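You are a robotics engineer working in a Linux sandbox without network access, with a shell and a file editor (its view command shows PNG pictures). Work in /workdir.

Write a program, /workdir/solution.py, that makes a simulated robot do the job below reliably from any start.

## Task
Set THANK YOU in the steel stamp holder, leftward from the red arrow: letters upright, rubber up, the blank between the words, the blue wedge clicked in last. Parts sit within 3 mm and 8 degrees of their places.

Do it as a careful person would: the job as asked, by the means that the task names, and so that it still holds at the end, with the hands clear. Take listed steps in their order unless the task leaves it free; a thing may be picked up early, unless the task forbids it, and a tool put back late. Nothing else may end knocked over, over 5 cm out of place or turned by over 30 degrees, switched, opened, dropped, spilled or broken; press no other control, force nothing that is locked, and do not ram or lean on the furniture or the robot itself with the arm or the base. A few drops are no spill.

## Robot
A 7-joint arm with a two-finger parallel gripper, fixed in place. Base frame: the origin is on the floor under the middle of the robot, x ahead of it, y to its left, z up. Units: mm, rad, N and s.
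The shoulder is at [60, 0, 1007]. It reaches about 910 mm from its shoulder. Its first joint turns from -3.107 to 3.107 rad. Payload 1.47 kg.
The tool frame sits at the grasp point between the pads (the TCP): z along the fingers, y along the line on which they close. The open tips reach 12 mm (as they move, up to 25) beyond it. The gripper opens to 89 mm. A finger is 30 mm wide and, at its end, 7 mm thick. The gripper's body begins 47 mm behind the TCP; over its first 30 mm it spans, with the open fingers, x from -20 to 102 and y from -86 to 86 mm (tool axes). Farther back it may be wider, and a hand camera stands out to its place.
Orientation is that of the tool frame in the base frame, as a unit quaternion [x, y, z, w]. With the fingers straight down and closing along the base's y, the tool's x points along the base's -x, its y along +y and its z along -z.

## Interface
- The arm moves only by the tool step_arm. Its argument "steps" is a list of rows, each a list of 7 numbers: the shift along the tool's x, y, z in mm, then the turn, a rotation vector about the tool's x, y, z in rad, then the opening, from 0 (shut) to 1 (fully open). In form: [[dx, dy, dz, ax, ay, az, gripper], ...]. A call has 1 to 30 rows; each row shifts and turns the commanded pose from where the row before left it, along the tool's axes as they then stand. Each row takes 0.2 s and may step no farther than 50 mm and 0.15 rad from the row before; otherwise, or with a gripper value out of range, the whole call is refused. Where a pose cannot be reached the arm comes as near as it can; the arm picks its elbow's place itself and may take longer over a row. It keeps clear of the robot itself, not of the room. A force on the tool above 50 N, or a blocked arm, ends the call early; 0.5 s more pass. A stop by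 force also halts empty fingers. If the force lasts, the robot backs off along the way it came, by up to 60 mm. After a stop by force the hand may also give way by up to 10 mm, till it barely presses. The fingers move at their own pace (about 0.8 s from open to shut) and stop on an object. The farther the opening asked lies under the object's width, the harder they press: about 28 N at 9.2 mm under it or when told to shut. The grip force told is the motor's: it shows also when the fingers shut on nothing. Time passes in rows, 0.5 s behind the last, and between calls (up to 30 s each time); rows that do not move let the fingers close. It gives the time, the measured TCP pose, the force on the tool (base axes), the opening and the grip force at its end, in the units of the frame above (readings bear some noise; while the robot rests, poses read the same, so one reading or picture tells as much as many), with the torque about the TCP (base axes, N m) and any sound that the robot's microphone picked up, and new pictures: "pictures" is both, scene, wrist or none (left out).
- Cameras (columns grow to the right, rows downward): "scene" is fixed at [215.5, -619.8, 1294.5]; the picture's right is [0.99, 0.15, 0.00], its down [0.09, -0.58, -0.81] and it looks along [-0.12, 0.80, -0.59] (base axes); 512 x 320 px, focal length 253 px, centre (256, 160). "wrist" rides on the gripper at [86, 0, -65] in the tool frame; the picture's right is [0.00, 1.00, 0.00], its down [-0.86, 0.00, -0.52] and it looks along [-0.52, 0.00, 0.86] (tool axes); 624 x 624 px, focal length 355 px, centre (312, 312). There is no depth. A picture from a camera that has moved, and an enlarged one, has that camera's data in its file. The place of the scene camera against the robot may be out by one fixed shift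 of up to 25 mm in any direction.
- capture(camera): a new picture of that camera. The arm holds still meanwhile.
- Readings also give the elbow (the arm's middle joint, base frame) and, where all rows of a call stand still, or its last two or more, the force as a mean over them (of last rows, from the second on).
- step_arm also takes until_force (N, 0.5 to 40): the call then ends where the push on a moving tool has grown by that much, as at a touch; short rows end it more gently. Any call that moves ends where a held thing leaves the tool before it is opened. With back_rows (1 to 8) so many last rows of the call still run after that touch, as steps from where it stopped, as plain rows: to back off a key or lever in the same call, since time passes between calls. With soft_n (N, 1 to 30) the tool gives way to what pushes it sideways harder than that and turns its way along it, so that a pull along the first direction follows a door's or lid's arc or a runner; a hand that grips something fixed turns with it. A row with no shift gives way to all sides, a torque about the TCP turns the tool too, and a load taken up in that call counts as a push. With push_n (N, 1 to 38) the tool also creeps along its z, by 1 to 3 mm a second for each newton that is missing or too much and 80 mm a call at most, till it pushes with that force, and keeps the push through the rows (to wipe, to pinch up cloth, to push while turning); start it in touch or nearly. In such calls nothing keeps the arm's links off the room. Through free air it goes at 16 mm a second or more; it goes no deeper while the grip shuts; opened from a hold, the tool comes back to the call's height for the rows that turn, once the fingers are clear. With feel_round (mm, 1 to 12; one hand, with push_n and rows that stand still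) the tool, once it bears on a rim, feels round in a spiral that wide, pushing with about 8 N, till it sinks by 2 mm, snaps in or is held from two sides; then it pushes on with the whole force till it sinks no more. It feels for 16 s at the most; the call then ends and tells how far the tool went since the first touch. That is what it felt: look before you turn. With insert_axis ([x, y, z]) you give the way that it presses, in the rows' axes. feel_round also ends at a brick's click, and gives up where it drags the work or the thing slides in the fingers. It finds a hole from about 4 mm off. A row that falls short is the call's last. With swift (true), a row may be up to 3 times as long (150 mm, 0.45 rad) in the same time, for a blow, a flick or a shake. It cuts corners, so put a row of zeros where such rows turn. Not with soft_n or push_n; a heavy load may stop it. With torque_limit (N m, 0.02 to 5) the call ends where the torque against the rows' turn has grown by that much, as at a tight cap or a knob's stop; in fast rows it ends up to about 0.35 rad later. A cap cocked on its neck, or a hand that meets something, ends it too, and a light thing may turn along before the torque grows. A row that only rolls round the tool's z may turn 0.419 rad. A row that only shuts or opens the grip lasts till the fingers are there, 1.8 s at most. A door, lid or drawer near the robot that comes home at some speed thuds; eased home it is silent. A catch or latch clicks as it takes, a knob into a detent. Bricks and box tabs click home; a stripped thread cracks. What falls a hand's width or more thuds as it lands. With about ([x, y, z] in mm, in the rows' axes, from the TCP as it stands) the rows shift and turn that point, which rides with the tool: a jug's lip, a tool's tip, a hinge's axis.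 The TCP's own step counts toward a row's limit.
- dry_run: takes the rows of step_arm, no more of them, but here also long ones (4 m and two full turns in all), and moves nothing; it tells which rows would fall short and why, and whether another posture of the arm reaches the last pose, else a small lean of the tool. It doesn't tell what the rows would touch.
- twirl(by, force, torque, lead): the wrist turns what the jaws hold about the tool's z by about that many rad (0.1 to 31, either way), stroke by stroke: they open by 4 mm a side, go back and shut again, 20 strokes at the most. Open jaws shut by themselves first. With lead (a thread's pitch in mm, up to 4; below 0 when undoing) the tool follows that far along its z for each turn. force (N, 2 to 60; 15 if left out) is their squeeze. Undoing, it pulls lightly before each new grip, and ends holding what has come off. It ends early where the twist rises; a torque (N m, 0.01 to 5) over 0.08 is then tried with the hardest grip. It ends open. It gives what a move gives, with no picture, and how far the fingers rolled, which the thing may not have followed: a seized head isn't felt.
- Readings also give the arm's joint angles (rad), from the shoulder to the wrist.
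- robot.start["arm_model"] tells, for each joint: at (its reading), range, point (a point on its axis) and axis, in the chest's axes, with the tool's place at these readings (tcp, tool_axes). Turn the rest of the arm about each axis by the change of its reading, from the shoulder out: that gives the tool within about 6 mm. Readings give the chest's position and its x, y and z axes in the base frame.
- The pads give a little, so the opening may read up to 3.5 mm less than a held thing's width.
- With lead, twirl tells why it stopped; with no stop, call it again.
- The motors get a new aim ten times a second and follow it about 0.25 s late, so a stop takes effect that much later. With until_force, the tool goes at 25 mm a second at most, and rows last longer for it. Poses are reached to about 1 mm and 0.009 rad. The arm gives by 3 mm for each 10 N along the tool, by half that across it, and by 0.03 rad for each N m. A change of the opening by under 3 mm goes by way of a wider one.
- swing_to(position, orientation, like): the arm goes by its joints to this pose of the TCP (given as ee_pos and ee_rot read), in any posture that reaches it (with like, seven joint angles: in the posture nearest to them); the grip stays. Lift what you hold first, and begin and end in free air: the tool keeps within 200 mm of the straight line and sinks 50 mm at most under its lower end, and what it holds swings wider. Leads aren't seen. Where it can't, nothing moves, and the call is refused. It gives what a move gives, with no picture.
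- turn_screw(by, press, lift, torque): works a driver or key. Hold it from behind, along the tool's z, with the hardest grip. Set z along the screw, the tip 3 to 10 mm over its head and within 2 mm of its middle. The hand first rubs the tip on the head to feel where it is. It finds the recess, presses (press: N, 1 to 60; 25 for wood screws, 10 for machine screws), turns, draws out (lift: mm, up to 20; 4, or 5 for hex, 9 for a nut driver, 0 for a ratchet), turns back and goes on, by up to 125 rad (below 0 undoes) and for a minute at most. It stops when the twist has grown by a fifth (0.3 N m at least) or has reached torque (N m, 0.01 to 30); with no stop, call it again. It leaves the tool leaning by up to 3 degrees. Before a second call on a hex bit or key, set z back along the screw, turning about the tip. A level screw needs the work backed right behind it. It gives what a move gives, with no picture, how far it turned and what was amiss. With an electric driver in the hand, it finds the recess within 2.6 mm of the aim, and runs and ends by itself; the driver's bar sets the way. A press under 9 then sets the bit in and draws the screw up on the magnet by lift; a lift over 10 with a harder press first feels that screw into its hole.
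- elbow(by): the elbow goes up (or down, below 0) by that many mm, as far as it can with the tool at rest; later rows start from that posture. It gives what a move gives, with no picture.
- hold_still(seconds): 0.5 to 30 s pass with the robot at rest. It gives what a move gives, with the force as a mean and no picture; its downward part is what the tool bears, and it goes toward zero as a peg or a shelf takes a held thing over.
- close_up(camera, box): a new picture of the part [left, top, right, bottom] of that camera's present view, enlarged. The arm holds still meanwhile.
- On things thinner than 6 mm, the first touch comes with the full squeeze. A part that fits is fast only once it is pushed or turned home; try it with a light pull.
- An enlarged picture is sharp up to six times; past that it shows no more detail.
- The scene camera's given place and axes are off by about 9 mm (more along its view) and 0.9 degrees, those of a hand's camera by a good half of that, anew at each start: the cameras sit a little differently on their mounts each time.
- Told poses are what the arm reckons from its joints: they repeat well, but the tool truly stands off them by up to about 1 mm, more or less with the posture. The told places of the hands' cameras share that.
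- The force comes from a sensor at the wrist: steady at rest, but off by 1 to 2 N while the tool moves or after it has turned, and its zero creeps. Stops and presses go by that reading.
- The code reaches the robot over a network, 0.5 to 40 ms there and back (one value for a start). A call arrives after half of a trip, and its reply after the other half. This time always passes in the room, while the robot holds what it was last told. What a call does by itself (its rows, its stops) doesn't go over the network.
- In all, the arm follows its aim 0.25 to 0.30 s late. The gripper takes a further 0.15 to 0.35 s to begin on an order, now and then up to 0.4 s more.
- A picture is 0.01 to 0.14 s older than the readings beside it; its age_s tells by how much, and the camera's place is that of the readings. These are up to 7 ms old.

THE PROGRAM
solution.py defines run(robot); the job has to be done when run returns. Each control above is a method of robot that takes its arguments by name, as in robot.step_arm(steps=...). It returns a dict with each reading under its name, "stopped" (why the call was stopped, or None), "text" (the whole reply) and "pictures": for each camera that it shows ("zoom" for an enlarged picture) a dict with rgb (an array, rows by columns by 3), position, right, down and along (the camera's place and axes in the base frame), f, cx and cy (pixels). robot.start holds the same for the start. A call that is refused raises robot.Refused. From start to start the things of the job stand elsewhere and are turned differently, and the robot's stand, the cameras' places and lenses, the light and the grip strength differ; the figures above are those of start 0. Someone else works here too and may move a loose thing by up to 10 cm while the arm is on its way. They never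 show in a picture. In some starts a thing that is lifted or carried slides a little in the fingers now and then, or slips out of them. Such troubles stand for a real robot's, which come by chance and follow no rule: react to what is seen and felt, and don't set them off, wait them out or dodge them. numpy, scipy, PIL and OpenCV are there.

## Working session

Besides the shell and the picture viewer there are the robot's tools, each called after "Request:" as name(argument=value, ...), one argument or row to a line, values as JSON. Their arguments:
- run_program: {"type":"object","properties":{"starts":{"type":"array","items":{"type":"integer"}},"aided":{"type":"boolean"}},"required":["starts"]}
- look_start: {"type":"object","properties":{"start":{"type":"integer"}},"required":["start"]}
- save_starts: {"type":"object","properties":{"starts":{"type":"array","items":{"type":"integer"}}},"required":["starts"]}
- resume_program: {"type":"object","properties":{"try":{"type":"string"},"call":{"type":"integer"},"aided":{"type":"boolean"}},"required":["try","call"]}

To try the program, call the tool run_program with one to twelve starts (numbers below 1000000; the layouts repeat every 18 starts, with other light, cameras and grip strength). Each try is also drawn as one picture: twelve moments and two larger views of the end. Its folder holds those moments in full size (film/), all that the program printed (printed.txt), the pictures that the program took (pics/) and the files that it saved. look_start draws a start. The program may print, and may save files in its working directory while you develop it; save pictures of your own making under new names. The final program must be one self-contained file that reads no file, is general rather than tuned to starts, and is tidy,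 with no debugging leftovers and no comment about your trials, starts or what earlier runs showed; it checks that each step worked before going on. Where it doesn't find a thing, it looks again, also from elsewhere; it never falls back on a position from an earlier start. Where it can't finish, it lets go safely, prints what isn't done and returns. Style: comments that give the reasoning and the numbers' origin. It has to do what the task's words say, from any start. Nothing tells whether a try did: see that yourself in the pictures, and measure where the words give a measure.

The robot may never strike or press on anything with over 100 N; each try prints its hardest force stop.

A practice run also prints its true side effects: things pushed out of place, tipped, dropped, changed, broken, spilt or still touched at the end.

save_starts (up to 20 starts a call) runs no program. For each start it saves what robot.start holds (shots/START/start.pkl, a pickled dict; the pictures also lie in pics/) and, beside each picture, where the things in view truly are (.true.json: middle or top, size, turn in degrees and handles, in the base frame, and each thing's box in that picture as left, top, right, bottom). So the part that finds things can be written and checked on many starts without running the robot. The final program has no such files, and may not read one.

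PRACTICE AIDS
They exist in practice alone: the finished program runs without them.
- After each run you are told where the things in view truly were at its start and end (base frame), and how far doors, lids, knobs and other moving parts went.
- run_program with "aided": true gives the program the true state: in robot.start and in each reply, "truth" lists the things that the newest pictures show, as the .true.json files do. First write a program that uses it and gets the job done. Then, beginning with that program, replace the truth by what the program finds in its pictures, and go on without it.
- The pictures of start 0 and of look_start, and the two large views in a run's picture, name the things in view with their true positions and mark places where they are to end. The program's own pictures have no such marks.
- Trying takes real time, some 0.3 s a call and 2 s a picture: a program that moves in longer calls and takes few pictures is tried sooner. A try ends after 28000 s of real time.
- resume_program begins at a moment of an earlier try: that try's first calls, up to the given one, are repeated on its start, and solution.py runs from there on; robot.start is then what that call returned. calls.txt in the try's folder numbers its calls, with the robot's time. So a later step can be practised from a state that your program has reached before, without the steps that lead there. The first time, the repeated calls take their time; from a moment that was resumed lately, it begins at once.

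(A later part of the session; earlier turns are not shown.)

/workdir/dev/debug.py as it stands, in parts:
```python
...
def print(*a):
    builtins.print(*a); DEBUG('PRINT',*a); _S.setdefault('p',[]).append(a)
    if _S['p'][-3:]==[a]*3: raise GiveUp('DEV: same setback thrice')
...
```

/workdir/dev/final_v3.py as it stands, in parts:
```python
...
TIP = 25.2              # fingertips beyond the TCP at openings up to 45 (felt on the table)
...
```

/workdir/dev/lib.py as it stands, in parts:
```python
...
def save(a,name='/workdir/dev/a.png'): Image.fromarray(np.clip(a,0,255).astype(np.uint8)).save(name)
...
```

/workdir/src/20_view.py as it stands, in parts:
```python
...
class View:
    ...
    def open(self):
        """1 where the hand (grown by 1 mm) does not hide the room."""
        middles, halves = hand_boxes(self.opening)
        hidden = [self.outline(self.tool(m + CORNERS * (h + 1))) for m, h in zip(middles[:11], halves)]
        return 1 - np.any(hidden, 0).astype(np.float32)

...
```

```bash
cd /workdir && awk '$2>380 && $2<1180' runs/064_start142/calls.txt | awk '{printf "%s:%s:%s  ", $1,$2,$4} END{print ""}' | fold -w 220; cat dev/debug.py; cat dev/final.sh; cat dev/log.sh
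```

```text
273:380.3:step_arm  274:381.7:step_arm  275:384.2:swing_to  276:385.9:step_arm  277:387.7:step_arm  278:390.8:step_arm  279:392.2:step_arm  280:393.5:step_arm  281:400.1:step_arm  282:406.6:step_arm  283:413.1:step_arm  
284:419.7:step_arm  285:426.2:step_arm  286:432.8:step_arm  287:439.3:step_arm  288:445.9:step_arm  289:452.4:step_arm  290:458.9:step_arm  291:465.5:step_arm  292:472.0:step_arm  293:478.6:step_arm  294:485.1:step_arm  
295:491.7:step_arm  296:498.2:step_arm  297:504.8:step_arm  298:511.3:step_arm  299:517.8:step_arm  300:524.4:step_arm  301:530.9:step_arm  302:537.5:step_arm  303:544.0:step_arm  304:550.6:step_arm  305:557.1:step_arm  
306:563.6:step_arm  307:570.2:step_arm  308:576.7:step_arm  309:583.3:step_arm  310:589.8:step_arm  311:596.4:step_arm  312:602.9:step_arm  313:609.4:step_arm  314:616.0:step_arm  315:622.5:step_arm  316:629.1:step_arm  
317:635.6:step_arm  318:642.2:step_arm  319:648.7:step_arm  320:655.2:step_arm  321:661.8:step_arm  322:668.3:step_arm  323:674.9:step_arm  324:681.4:step_arm  325:688.0:step_arm  326:694.5:step_arm  327:701.0:step_arm  
328:707.6:step_arm  329:714.1:step_arm  330:720.7:step_arm  331:727.2:step_arm  332:733.8:step_arm  333:740.3:step_arm  334:741.6:step_arm  335:743.0:step_arm  336:744.3:step_arm  337:745.7:step_arm  338:747.0:step_arm  
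339:750.4:step_arm  340:751.7:step_arm  341:753.2:step_arm  342:759.8:step_arm  343:766.3:step_arm  344:772.9:step_arm  345:779.4:step_arm  346:786.0:step_arm  347:792.5:step_arm  348:799.0:step_arm  349:805.6:step_arm  
350:812.1:step_arm  351:818.7:step_arm  352:825.2:step_arm  353:831.8:step_arm  354:838.3:step_arm  355:844.9:step_arm  356:851.4:step_arm  357:857.9:step_arm  358:864.5:step_arm  359:871.0:step_arm  360:877.6:step_arm  
361:884.1:step_arm  362:890.6:step_arm  363:897.2:step_arm  364:903.7:step_arm  365:910.3:step_arm  366:916.8:step_arm  367:923.4:step_arm  368:929.9:step_arm  369:936.5:step_arm  370:943.0:step_arm  371:949.5:step_arm  
372:956.1:step_arm  373:962.6:step_arm  374:969.2:step_arm  375:975.7:step_arm  376:982.2:step_arm  377:985.3:step_arm  378:991.9:step_arm  379:998.4:step_arm  380:1005.0:step_arm  381:1006.3:step_arm  382:1007.6:step_ar
m  383:1009.2:step_arm  384:1010.5:step_arm  385:1011.9:step_arm  386:1013.2:step_arm  387:1014.5:step_arm  388:1015.9:step_arm  389:1016.8:step_arm  390:1016.9:dry_run  391:1021.4:step_arm  392:1022.4:hold_still  393:10
22.4:close_up  394:1026.3:step_arm  395:1030.1:step_arm  396:1031.4:step_arm  397:1033.5:step_arm  398:1035.0:step_arm  399:1037.8:swing_to  400:1038.8:hold_still  401:1038.9:close_up  402:1041.0:swing_to  403:1042.0:hol
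d_still  404:1042.0:close_up  405:1044.8:swing_to  406:1044.8:capture  407:1046.9:swing_to  408:1046.9:capture  409:1048.2:swing_to  410:1048.2:capture  411:1050.3:swing_to  412:1050.3:capture  413:1051.6:swing_to  414:1
051.7:capture  415:1054.2:swing_to  416:1055.2:hold_still  417:1055.2:close_up  418:1058.1:swing_to  419:1059.2:hold_still  420:1059.2:close_up  421:1062.8:swing_to  422:1063.9:hold_still  423:1063.9:close_up  424:1065.9
:swing_to  425:1066.9:hold_still  426:1066.9:close_up  427:1068.7:swing_to  428:1069.7:hold_still  429:1069.7:close_up  430:1071.3:swing_to  431:1072.3:hold_still  432:1072.3:close_up  433:1075.9:swing_to  434:1076.9:hol
d_still  435:1076.9:close_up  436:1078.5:swing_to  437:1079.5:hold_still  438:1079.5:close_up  439:1082.0:swing_to  440:1083.0:hold_still  441:1083.0:close_up  442:1085.1:swing_to  443:1086.2:hold_still  444:1086.2:close
_up  445:1088.3:swing_to  446:1089.8:step_arm  447:1090.8:hold_still  448:1090.9:close_up  449:1094.3:step_arm  450:1095.6:step_arm  451:1097.2:step_arm  452:1098.5:step_arm  453:1098.5:dry_run  454:1102.3:step_arm  455:
1103.3:hold_still  456:1103.3:close_up  457:1104.4:hold_still  458:1104.4:close_up  459:1106.2:step_arm  460:1108.8:step_arm  461:1109.7:step_arm  462:1115.7:step_arm  463:1116.4:step_arm  464:1119.2:step_arm  465:1120.9
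:step_arm  466:1122.8:step_arm  467:1124.3:step_arm  468:1127.2:swing_to  469:1128.2:hold_still  470:1128.3:close_up  471:1130.4:swing_to  472:1131.4:hold_still  473:1131.4:close_up  474:1136.0:swing_to  475:1137.1:hold_
still  476:1137.1:close_up  477:1138.8:swing_to  478:1139.8:hold_still  479:1139.8:close_up  480:1143.6:swing_to  481:1145.1:step_arm  482:1146.2:hold_still  483:1146.2:close_up  484:1149.6:step_arm  485:1151.1:step_arm 
 486:1152.7:step_arm  487:1154.0:step_arm  488:1154.1:dry_run  489:1155.8:step_arm  490:1155.8:dry_run  491:1162.4:step_arm  492:1163.3:step_arm  493:1164.3:hold_still  494:1164.4:close_up  495:1165.4:hold_still  496:116
5.4:close_up  497:1167.2:step_arm  498:1169.8:step_arm  499:1170.7:step_arm  500:1176.7:step_arm  501:1177.4:step_arm  


import pickle, time, builtins, traceback
np.set_printoptions(precision=2,suppress=True,linewidth=200,legacy='1.25')
_S=dict(f=None,n=0,calls=0,dump=[],truth={})
def _draw(v,things):
    im=np.ascontiguousarray(v.rgb.astype(np.uint8))
    for t in things:
        px=v.pixels(t.corners())
        for i,j in itertools.combinations(range(8),2):
            if (CORNERS[i]!=CORNERS[j]).sum()==1: cv2.line(im,tuple((px[i]*16).astype(int).tolist()),tuple((px[j]*16).astype(int).tolist()),(0,255,0) if CORNERS[i,2]+CORNERS[j,2]==2 else (0,255,255),1,cv2.LINE_AA,4)
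        cv2.putText(im,t.name,tuple(px.max(0).astype(int).tolist()),0,.5,(255,255,0))
    return im
def _pk(x):
    if isinstance(x,View): return ('View',dict(rgb=cv2.imencode('.png',x.rgb.astype(np.uint8))[1],f=x.f,cx=x.middle[0]+.5,cy=x.middle[1]+.5,position=x.told.p,right=x.told.R[:,0],down=x.told.R[:,1],along=x.told.R[:,2]),_pk(x.tool),x.opening,_pk(x.told.inverse@x.eye),x.white)
    if isinstance(x,Pose): return ('Pose',x.p,x.R)
    if isinstance(x,Thing): return ('Thing',x.name,_pk(x.pose))
    if isinstance(x,Table): return ('Table',_pk(x.holder),_pk(x.rack),_pk(x.parts))
    if isinstance(x,list): return [_pk(y) for y in x]
    return x
def _sh(x):
    if isinstance(x,(View,Table)): return ''
    if isinstance(x,Thing): return f'{x.name}{x.pose.p.round(1)}y{np.degrees(bearing(x.pose.R[:,0])):.0f}u{x.pose.R[2,2]:.2f}'
    if isinstance(x,(list,tuple)): return ' '.join(_sh(y) for y in x)
    if isinstance(x,float): return f'{x:.2f}'
    return str(x)
def DEBUG(*a):
    if not _S['f']: _S['f']=open('dbg.txt','w'); _S['d']=open('dump.pkl','wb')
    if a[0] in('PAIR','HAND','GLANCE','MAP','LABELV'):
        pickle.dump((_S['calls'],_pk(list(a))),_S['d']); _S['d'].flush()
        if a[0]=='MAP': a=('MAP',len(a[3]))
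    builtins.print(f"[{_S['calls']}]",_sh(a),file=_S['f'],flush=True)
def print(*a):
    builtins.print(*a); DEBUG('PRINT',*a); _S.setdefault('p',[]).append(a)
    if _S['p'][-3:]==[a]*3: raise GiveUp('DEV: same setback thrice')
class Spy:
    def __init__(s,r): s.r=r; s.start=r.start if 'wrist' in r.start['pictures'] else {**r.start,'pictures':r.capture(camera='wrist')['pictures']}; s.Refused=r.Refused; s.start={'arm_model':{'at': [0.78278, 0.04381, 0.02566, 1.64794, -0.00105, 1.45002, -2.33455], 'range': [[-3.05433, 3.05433], [-2.02458, 2.05949], [-3.05433, 3.05433], [-0.05236, 3.15905], [-3.05433, 3.05433], [-1.65806, 3.10669], [-3.05433, 3.05433]], 'point': [[60.0, 0.0, 0.0], [60.0, 0.0, 0.0], [69.1, 9.1, 292.7], [105.3, 47.0, 290.4], [346.6, 299.6, 326.0], [346.6, 299.6, 326.0], [399.1, 354.6, 229.0]], 'axis': [[0.0, 0.0, 1.0], [-0.7053, 0.7089, 0.0], [0.0311, 0.0309, 0.999], [-0.7232, 0.6907, 0.0011], [0.6855, 0.718, -0.1206], [-0.7233, 0.6906, 0.0001], [-0.0002, -0.0001, -1.0]], 'slides': [False, False, False, False, False, False, False], 'tcp': [399.1, 354.6, 79.2], 'tool_axes': [[-1.0, -0.0015, 0.0002], [-0.0015, 1.0, -0.0001], [-0.0002, -0.0001, -1.0]]},**s.start}
    def __getattr__(s,n):
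        def f(**k):
            _S['calls']+=1
            try: o=getattr(s.r,n)(**k)
            except s.Refused as e: DEBUG('REFUSED',n,str(e)[:150]); raise
            if o.get('stopped') and 'until_force' not in k: DEBUG('STOP',n,o['stopped'])
            elif o.get('stopped') and 'push' not in o['stopped'] and 'force' not in o['stopped']: DEBUG('STOP',n,o['stopped'])
            for l in o['text'].splitlines():
                if l.startswith('heard') or 'out of reach' in l or 'fall short' in l: DEBUG('TEXT',n,l[:200])
            for t in o.get('truth',[]):
                if 'block' in t['name'] or 'wedge' in t['name'] or 'stamp' in t['name']:
                    k=(t['centre'],t['yaw'],t['tilt'])
                    if _S['truth'].get(t['name'])!=k: DEBUG('   true',t['name'],k)
                    _S['truth'][t['name']]=k
            return o
        return f
_run=run
def run(robot):
    t=time.process_time()
    try: _run(Spy(robot))
    except Exception: DEBUG(traceback.format_exc()); raise
    finally: DEBUG('CPU',time.process_time()-t)
cat src/*.py | grep -v 'DEBUG(' > solution.py
python3 - <<'PY'
import ast,re,collections
s=open('solution.py').read(); t=ast.parse(s)
words=collections.Counter(re.findall(r'[A-Za-z_]\w*',ast.unparse(t)))
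for n in ast.walk(t):
    if isinstance(n,(ast.FunctionDef,ast.ClassDef)) and words[n.name]<2 and not n.name.startswith('__'): print('unused def',n.name)
    if isinstance(n,ast.alias) and words[(n.asname or n.name)]<2: print('unused import',n.name)
    if isinstance(n,ast.Attribute) and isinstance(n.ctx,ast.Store) and not any(isinstance(m,ast.Attribute) and m.attr==n.attr and isinstance(m.ctx,ast.Load) for m in ast.walk(t)): print('unused attr',n.attr)
for f in [t]+[n for n in ast.walk(t) if isinstance(n,ast.FunctionDef)]:
    st={n.id for n in ast.walk(f) if isinstance(n,ast.Name) and isinstance(n.ctx,ast.Store)}|({a.arg for a in f.args.args} if f is not t else set())
    ld={n.id for n in ast.walk(f) if isinstance(n,ast.Name) and isinstance(n.ctx,ast.Load)}
    if st-ld-{'_','self'}: print('unused var',getattr(f,'name','module'),st-ld-{'_','self'})
print(len(s.splitlines()),'lines; over 120:',[i+1 for i,l in enumerate(s.splitlines()) if len(l)>120])
PY
#!/bin/bash
# compact log of a run
grep -v "true\|\] letter\|fits\|\] blank \[\|\] wedge \[\|\] print\|\] ends\|\] rack\|\] foot" /workdir/runs/$1/dbg.txt | sed 's/  */ /g; s/u1.00//g; s/\[ /[/g' | cut -c1-${2:-170}
```

```bash
cd /workdir && cat > solution.py <<'EOF'
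import numpy as np
from scipy.spatial.transform import Rotation
def run(robot):
    r=robot.start
    R=Rotation.from_quat(r["ee_rot"]).as_matrix()
    print(r["text"][:700]); print(R.round(3))
    # pitch so far about the tool's y: the sign of the further turn follows it
    sign=np.sign(R[2,0])
    corner=np.array([-15*sign,0,TIP])
    for k in range(9):
        r=robot.step_arm(steps=[[0,0,0,0,sign*0.003/30,0,0]]*30,about=corner.tolist(),push_n=6,pictures="none")
        R=Rotation.from_quat(r["ee_rot"]).as_matrix()
        tq=r["ft_torque"]-np.cross(R@corner/1000,r["wrist_force"])
        print(k,r["time"],r["ee_pos"],round(float(np.arcsin(R[2,0])),4),r["wrist_force"],r["ft_torque"],round(float(tq@R[:,1]),3),r["grip_width"],r["stopped"])
EOF
grep -n "^TIP" dev/final_v3.py; grep "^TIP" dev/final_v3.py >> solution.py; sed -n 177,194p dev/final_v3.py
```

```text
74:TIP = 25.2              # fingertips beyond the TCP at openings up to 45 (felt on the table)
def hand_axes(heading, pitch=0.0):
    """Fingers down, the camera's side toward the heading; a pitch above 0 raises that side."""
    return spin(heading) @ np.diag([1.0, -1.0, -1.0]) @ turn(np.multiply.outer(pitch, [0, 1, 0]))


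def heading_of(axes):
    return bearing(axes[..., 1]) + np.pi / 2


def twist_of(tool):
    """How far the camera's side is turned from facing away from the robot."""
    return wrap(heading_of(tool.R) - bearing(tool.p - SHOULDER))


def lean_of(tool):
    return np.arccos(np.clip(-tool.R[..., 2, 2], -1, 1))
```

Request:
resume_program(
  try="064_start142",
  call=372,
)

```text
start 142: the program ran to its end; ended at 1012 s after 9 calls; force stops 1, the hardest at 50 N; side effects: type rack is still touched; type k is still touched; picture: runs/065_start142/film.png
truly, at the start (base frame, mm): letter t block middle [720.0, -2.0, 777.0], turned 120.0 degrees; letter h block middle [666.0, 200.0, 785.0], turned -45.0 degrees; letter a block middle [430.0, 200.0, 777.0], turned -26.0 degrees; letter n block middle [475.0, 110.0, 777.0], turned -177.0 degrees; letter k block middle [656.0, 122.0, 786.0], turned -135.0 degrees; blank stamp block middle [533.0, 75.0, 776.0], turned 100.0 degrees; letter y block middle [410.0, 291.0, 777.0], turned 54.0 degrees; letter o block middle [645.0, -29.0, 777.0], turned 143.0 degrees; letter u block middle [554.0, 300.0, 777.0], turned -168.0 degrees; blue wedge middle [782.0, 32.0, 778.0], turned 4.0 degrees; steel stamp holder middle [452.0, 382.0, 769.0], turned -45.0 degrees; letter f block middle [510.0, 180.0, 785.0], turned -45.0 degrees
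truly, at the end (base frame, mm): letter t block middle [513.0, 329.0, 783.0], turned -45.0 degrees; letter h block middle [500.0, 342.0, 783.0], turned -45.0 degrees; letter a block middle [487.0, 355.0, 783.0], turned -45.0 degrees; letter n block middle [474.0, 367.0, 783.0], turned 135.0 degrees; letter k block middle [658.0, 124.0, 790.0], turned -135.0 degrees; blank stamp block middle [533.0, 75.0, 776.0], turned 100.0 degrees; letter y block middle [410.0, 291.0, 777.0], turned 54.0 degrees; letter u block middle [554.0, 300.0, 777.0], turned -168.0 degrees; letter e block middle [625.0, 157.0, 785.0], turned -45.0 degrees; letter stamp rack middle [624.0, 158.0, 767.0], turned -45.0 degrees; letter l block middle [635.0, 235.0, 785.0], turned -45.0 degrees; letter f block middle [513.0, 181.0, 785.0], turned -45.0 degrees; printed box card middle [787.0, 264.0, 762.0], turned -63.0 degrees; pale paper offcut middle [844.0, 262.0, 760.0], its own corners [[830.0, 275.0, 760.0], [846.0, 247.0, 760.0], [857.0, 251.0, 760.0], [842.0, 274.0, 760.0]], 100% lying open; kraft paper offcut middle [849.0, 269.0, 760.0], its own corners [[831.0, 277.0, 760.0], [852.0, 251.0, 760.0], [868.0, 261.0, 760.0], [845.0, 288.0, 760.0]], 100% lying open; paper triangle middle [733.0, 403.0, 762.0], its own corners [[725.0, 400.0, 762.0], [739.0, 391.0, 762.0], [739.0, 391.0, 762.0], [735.0, 417.0, 762.0]], 100% lying open
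truly, parts that move: inner tile bottom flap turns from 180 (shut) to 0 (open) degrees: 12.1 at the start, 12.1 to 12.1 on the way, 12.1 at the end; inner tile left flap turns from 180 (shut) to 0 (open) degrees: 16.1 at the start, 16.1 to 16.1 on the way, 16.1 at the end
time: 956.1
ee_pos: [646.6, 133.9, 801.5]
ee_rot: [0.919, -0.384, 0.086, 0.035]
wrist_force: [-0.5, -0.6, 5.8]
ft_torque: [0.27, 0.26, 0.0]
grip_width: 17.9
grip_force: 27.7
joint angles: [0.419, 0.588, -0.173, 1.766, -0.105, 0.705, 1.148]
elbow: [251.0, 75.0, 1221.9]
joints allow a turn about the tool's z of: [2.443, -4.712]
chest position: [0.0, 0.2, 1007.0]
chest axes: [[1.0, 0.0, 0.0001], [0.0, 1.0, 0.0], [-0.0001, 0.0, 1.0]]
[[ 0.69  -0.711  0.131]
 [-0.699 -0.703 -0.13 ]
 [ 0.185 -0.002 -0.983]]
0 962.6 [646.4, 134.1, 801.6] 0.1957 [-0.4, -0.1, 5.6] [0.39, 0.24, -0.02] -0.385 17.9 None
1 969.2 [646.3, 134.1, 801.6] 0.1986 [0.0, 0.1, 5.6] [0.23, 0.35, 0.0] -0.353 17.9 None
2 975.7 [646.3, 134.1, 801.7] 0.2005 [-0.1, 0.1, 5.3] [0.19, 0.3, 0.0] -0.291 17.9 None
3 982.3 [646.2, 134.4, 801.8] 0.2103 [-0.5, -0.6, 5.5] [0.25, 0.24, -0.01] -0.297 17.9 None
4 985.3 [645.4, 134.9, 801.7] 0.2146 [-0.2, -0.4, 0.0] [0.04, 0.04, 0.0] -0.061 17.9 stopped in row 13: the force on the tool passed its limit at 50 N (the readings are from after the stop); the commanded pose is now the measured one
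5 991.9 [646.2, 135.0, 801.7] 0.2131 [-2.8, 0.1, 5.0] [0.04, 0.16, -0.01] -0.037 17.9 None
6 998.4 [646.5, 135.1, 801.8] 0.2173 [-3.0, -0.2, 5.2] [0.11, 0.1, 0.02] -0.046 17.9 None
7 1005.0 [646.7, 135.2, 801.9] 0.2285 [-1.1, 0.6, 5.6] [0.06, 0.15, -0.03] -0.065 17.9 None
8 1011.5 [647.3, 135.4, 801.7] 0.2285 [-1.5, 0.6, 5.6] [0.07, 0.1, -0.01] -0.029 17.9 None
```

```bash
cd /workdir && cp solution.py dev/probe_pry.py && cp dev/final_v3.py solution.py
```

```text
(no output)
```

```bash
cd /workdir && cmp solution.py runs/064_start147/solution.py && cmp solution.py runs/063_start130/solution.py && echo "solution.py = tested version" && python3 - <<'EOF'
from PIL import Image, ImageDraw
import glob
ds=sorted(glob.glob('runs/063_*')+glob.glob('runs/064_*'))
W,H=480,240
m=Image.new('RGB',(3*W,6*H))
for i,d in enumerate(ds):
    im=Image.open(d+'/film.png').convert('RGB').crop((880,655,1120,775)).resize((W,H),Image.LANCZOS)
    ImageDraw.Draw(im).text((4,4),d[-3:],fill=(255,0,0))
    m.paste(im,((i%3)*W,(i//3)*H))
m.save('dev/ends_final.png')
EOF
cat runs/063_*/printed.txt runs/064_*/printed.txt | sed -E 's/row [0-9]+/row N/' | sort | uniq -c | sort -rn
```

```text
solution.py = tested version
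     18 THANK YOU is set and the wedge has clicked in.
     11 Looking again: a move fell short (stopped in row N: the held thing left the tool; the commanded pose is now the measured one).
      2 Looking again: N sits too badly in the hand to go into the slot.
      1 Looking again: the fingers did not shut on N as they should.
      1 Looking again: the fingers did not shut on A as they should.
      1 Looking again: Y was jammed in the rack.
      1 Looking again: Y sits too badly in the hand to go into the slot.
      1 Looking again: T is not where it was.
      1 Looking again: N is not where it was.
      1 Looking again: K was jammed in the rack.
      1 Looking again: H sits too badly in the hand to go into the slot.
```

View /workdir/dev/ends_final.png

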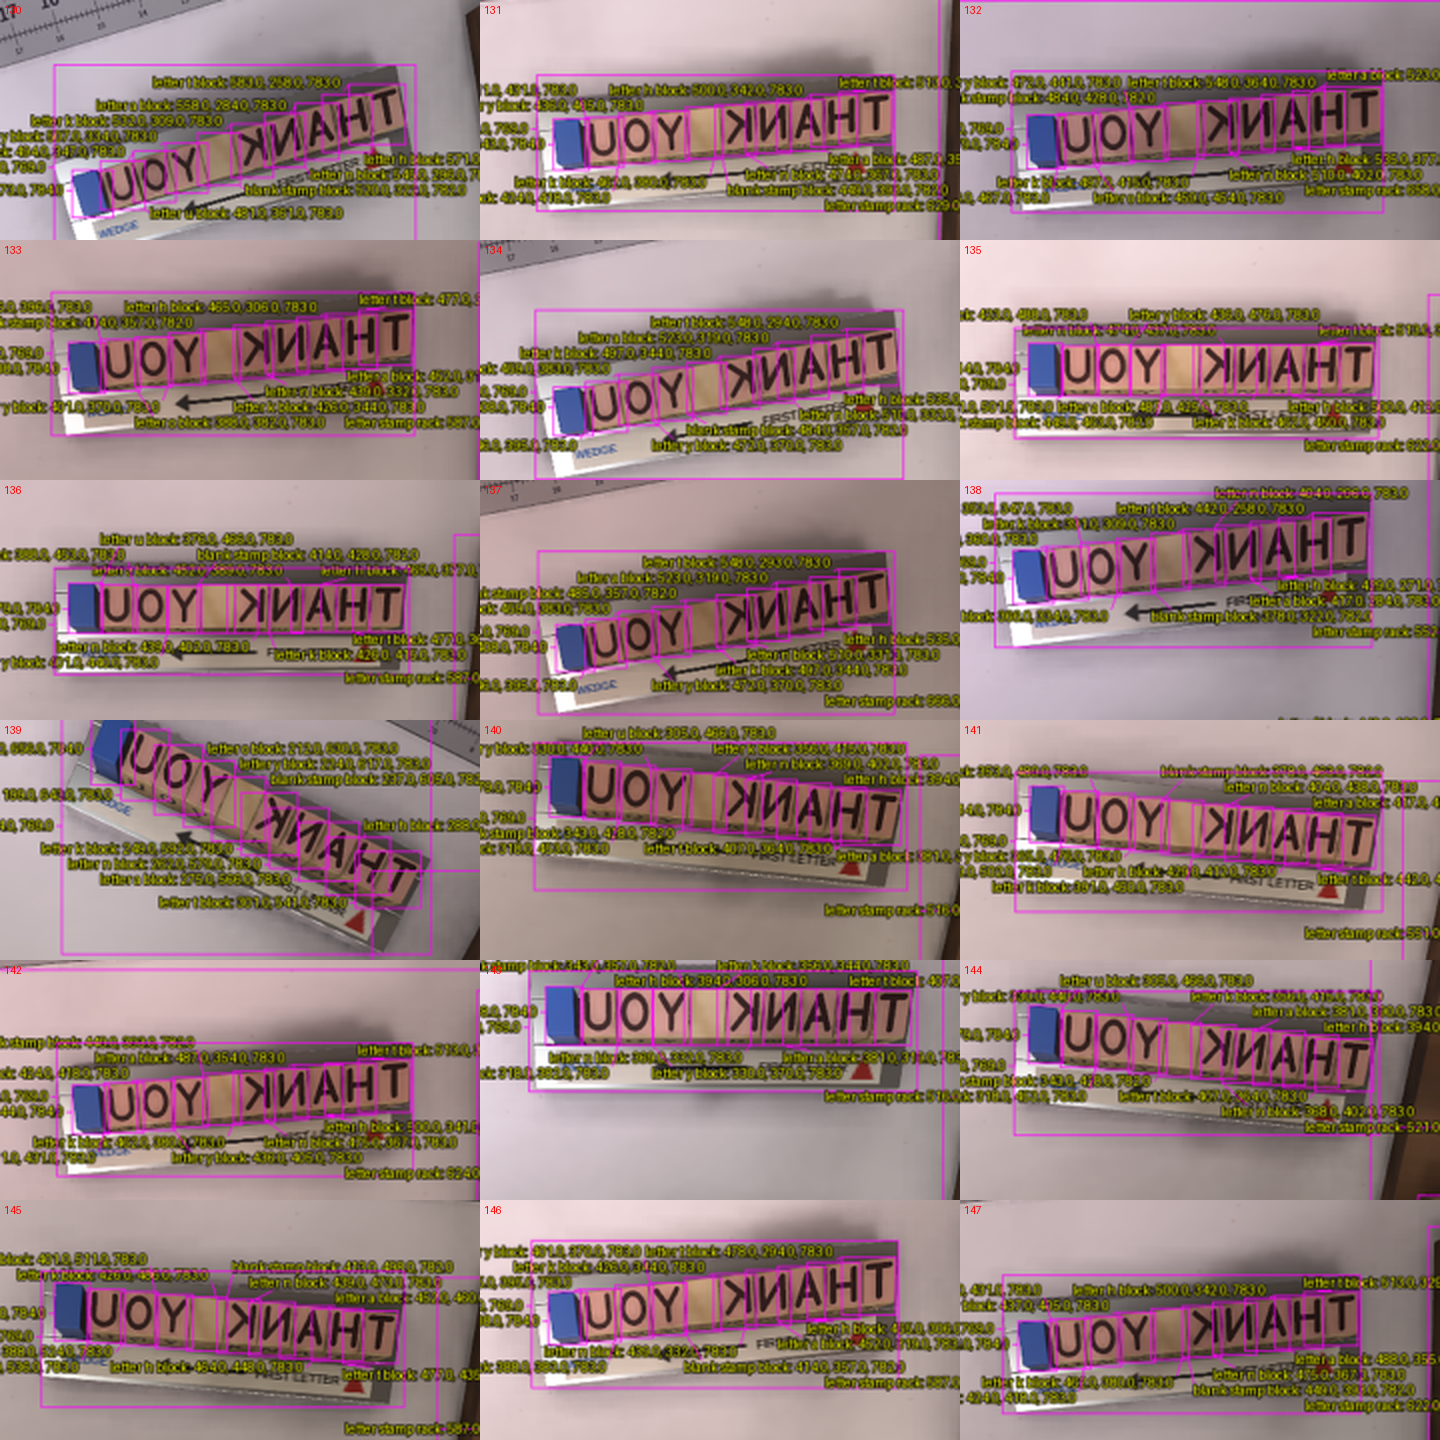

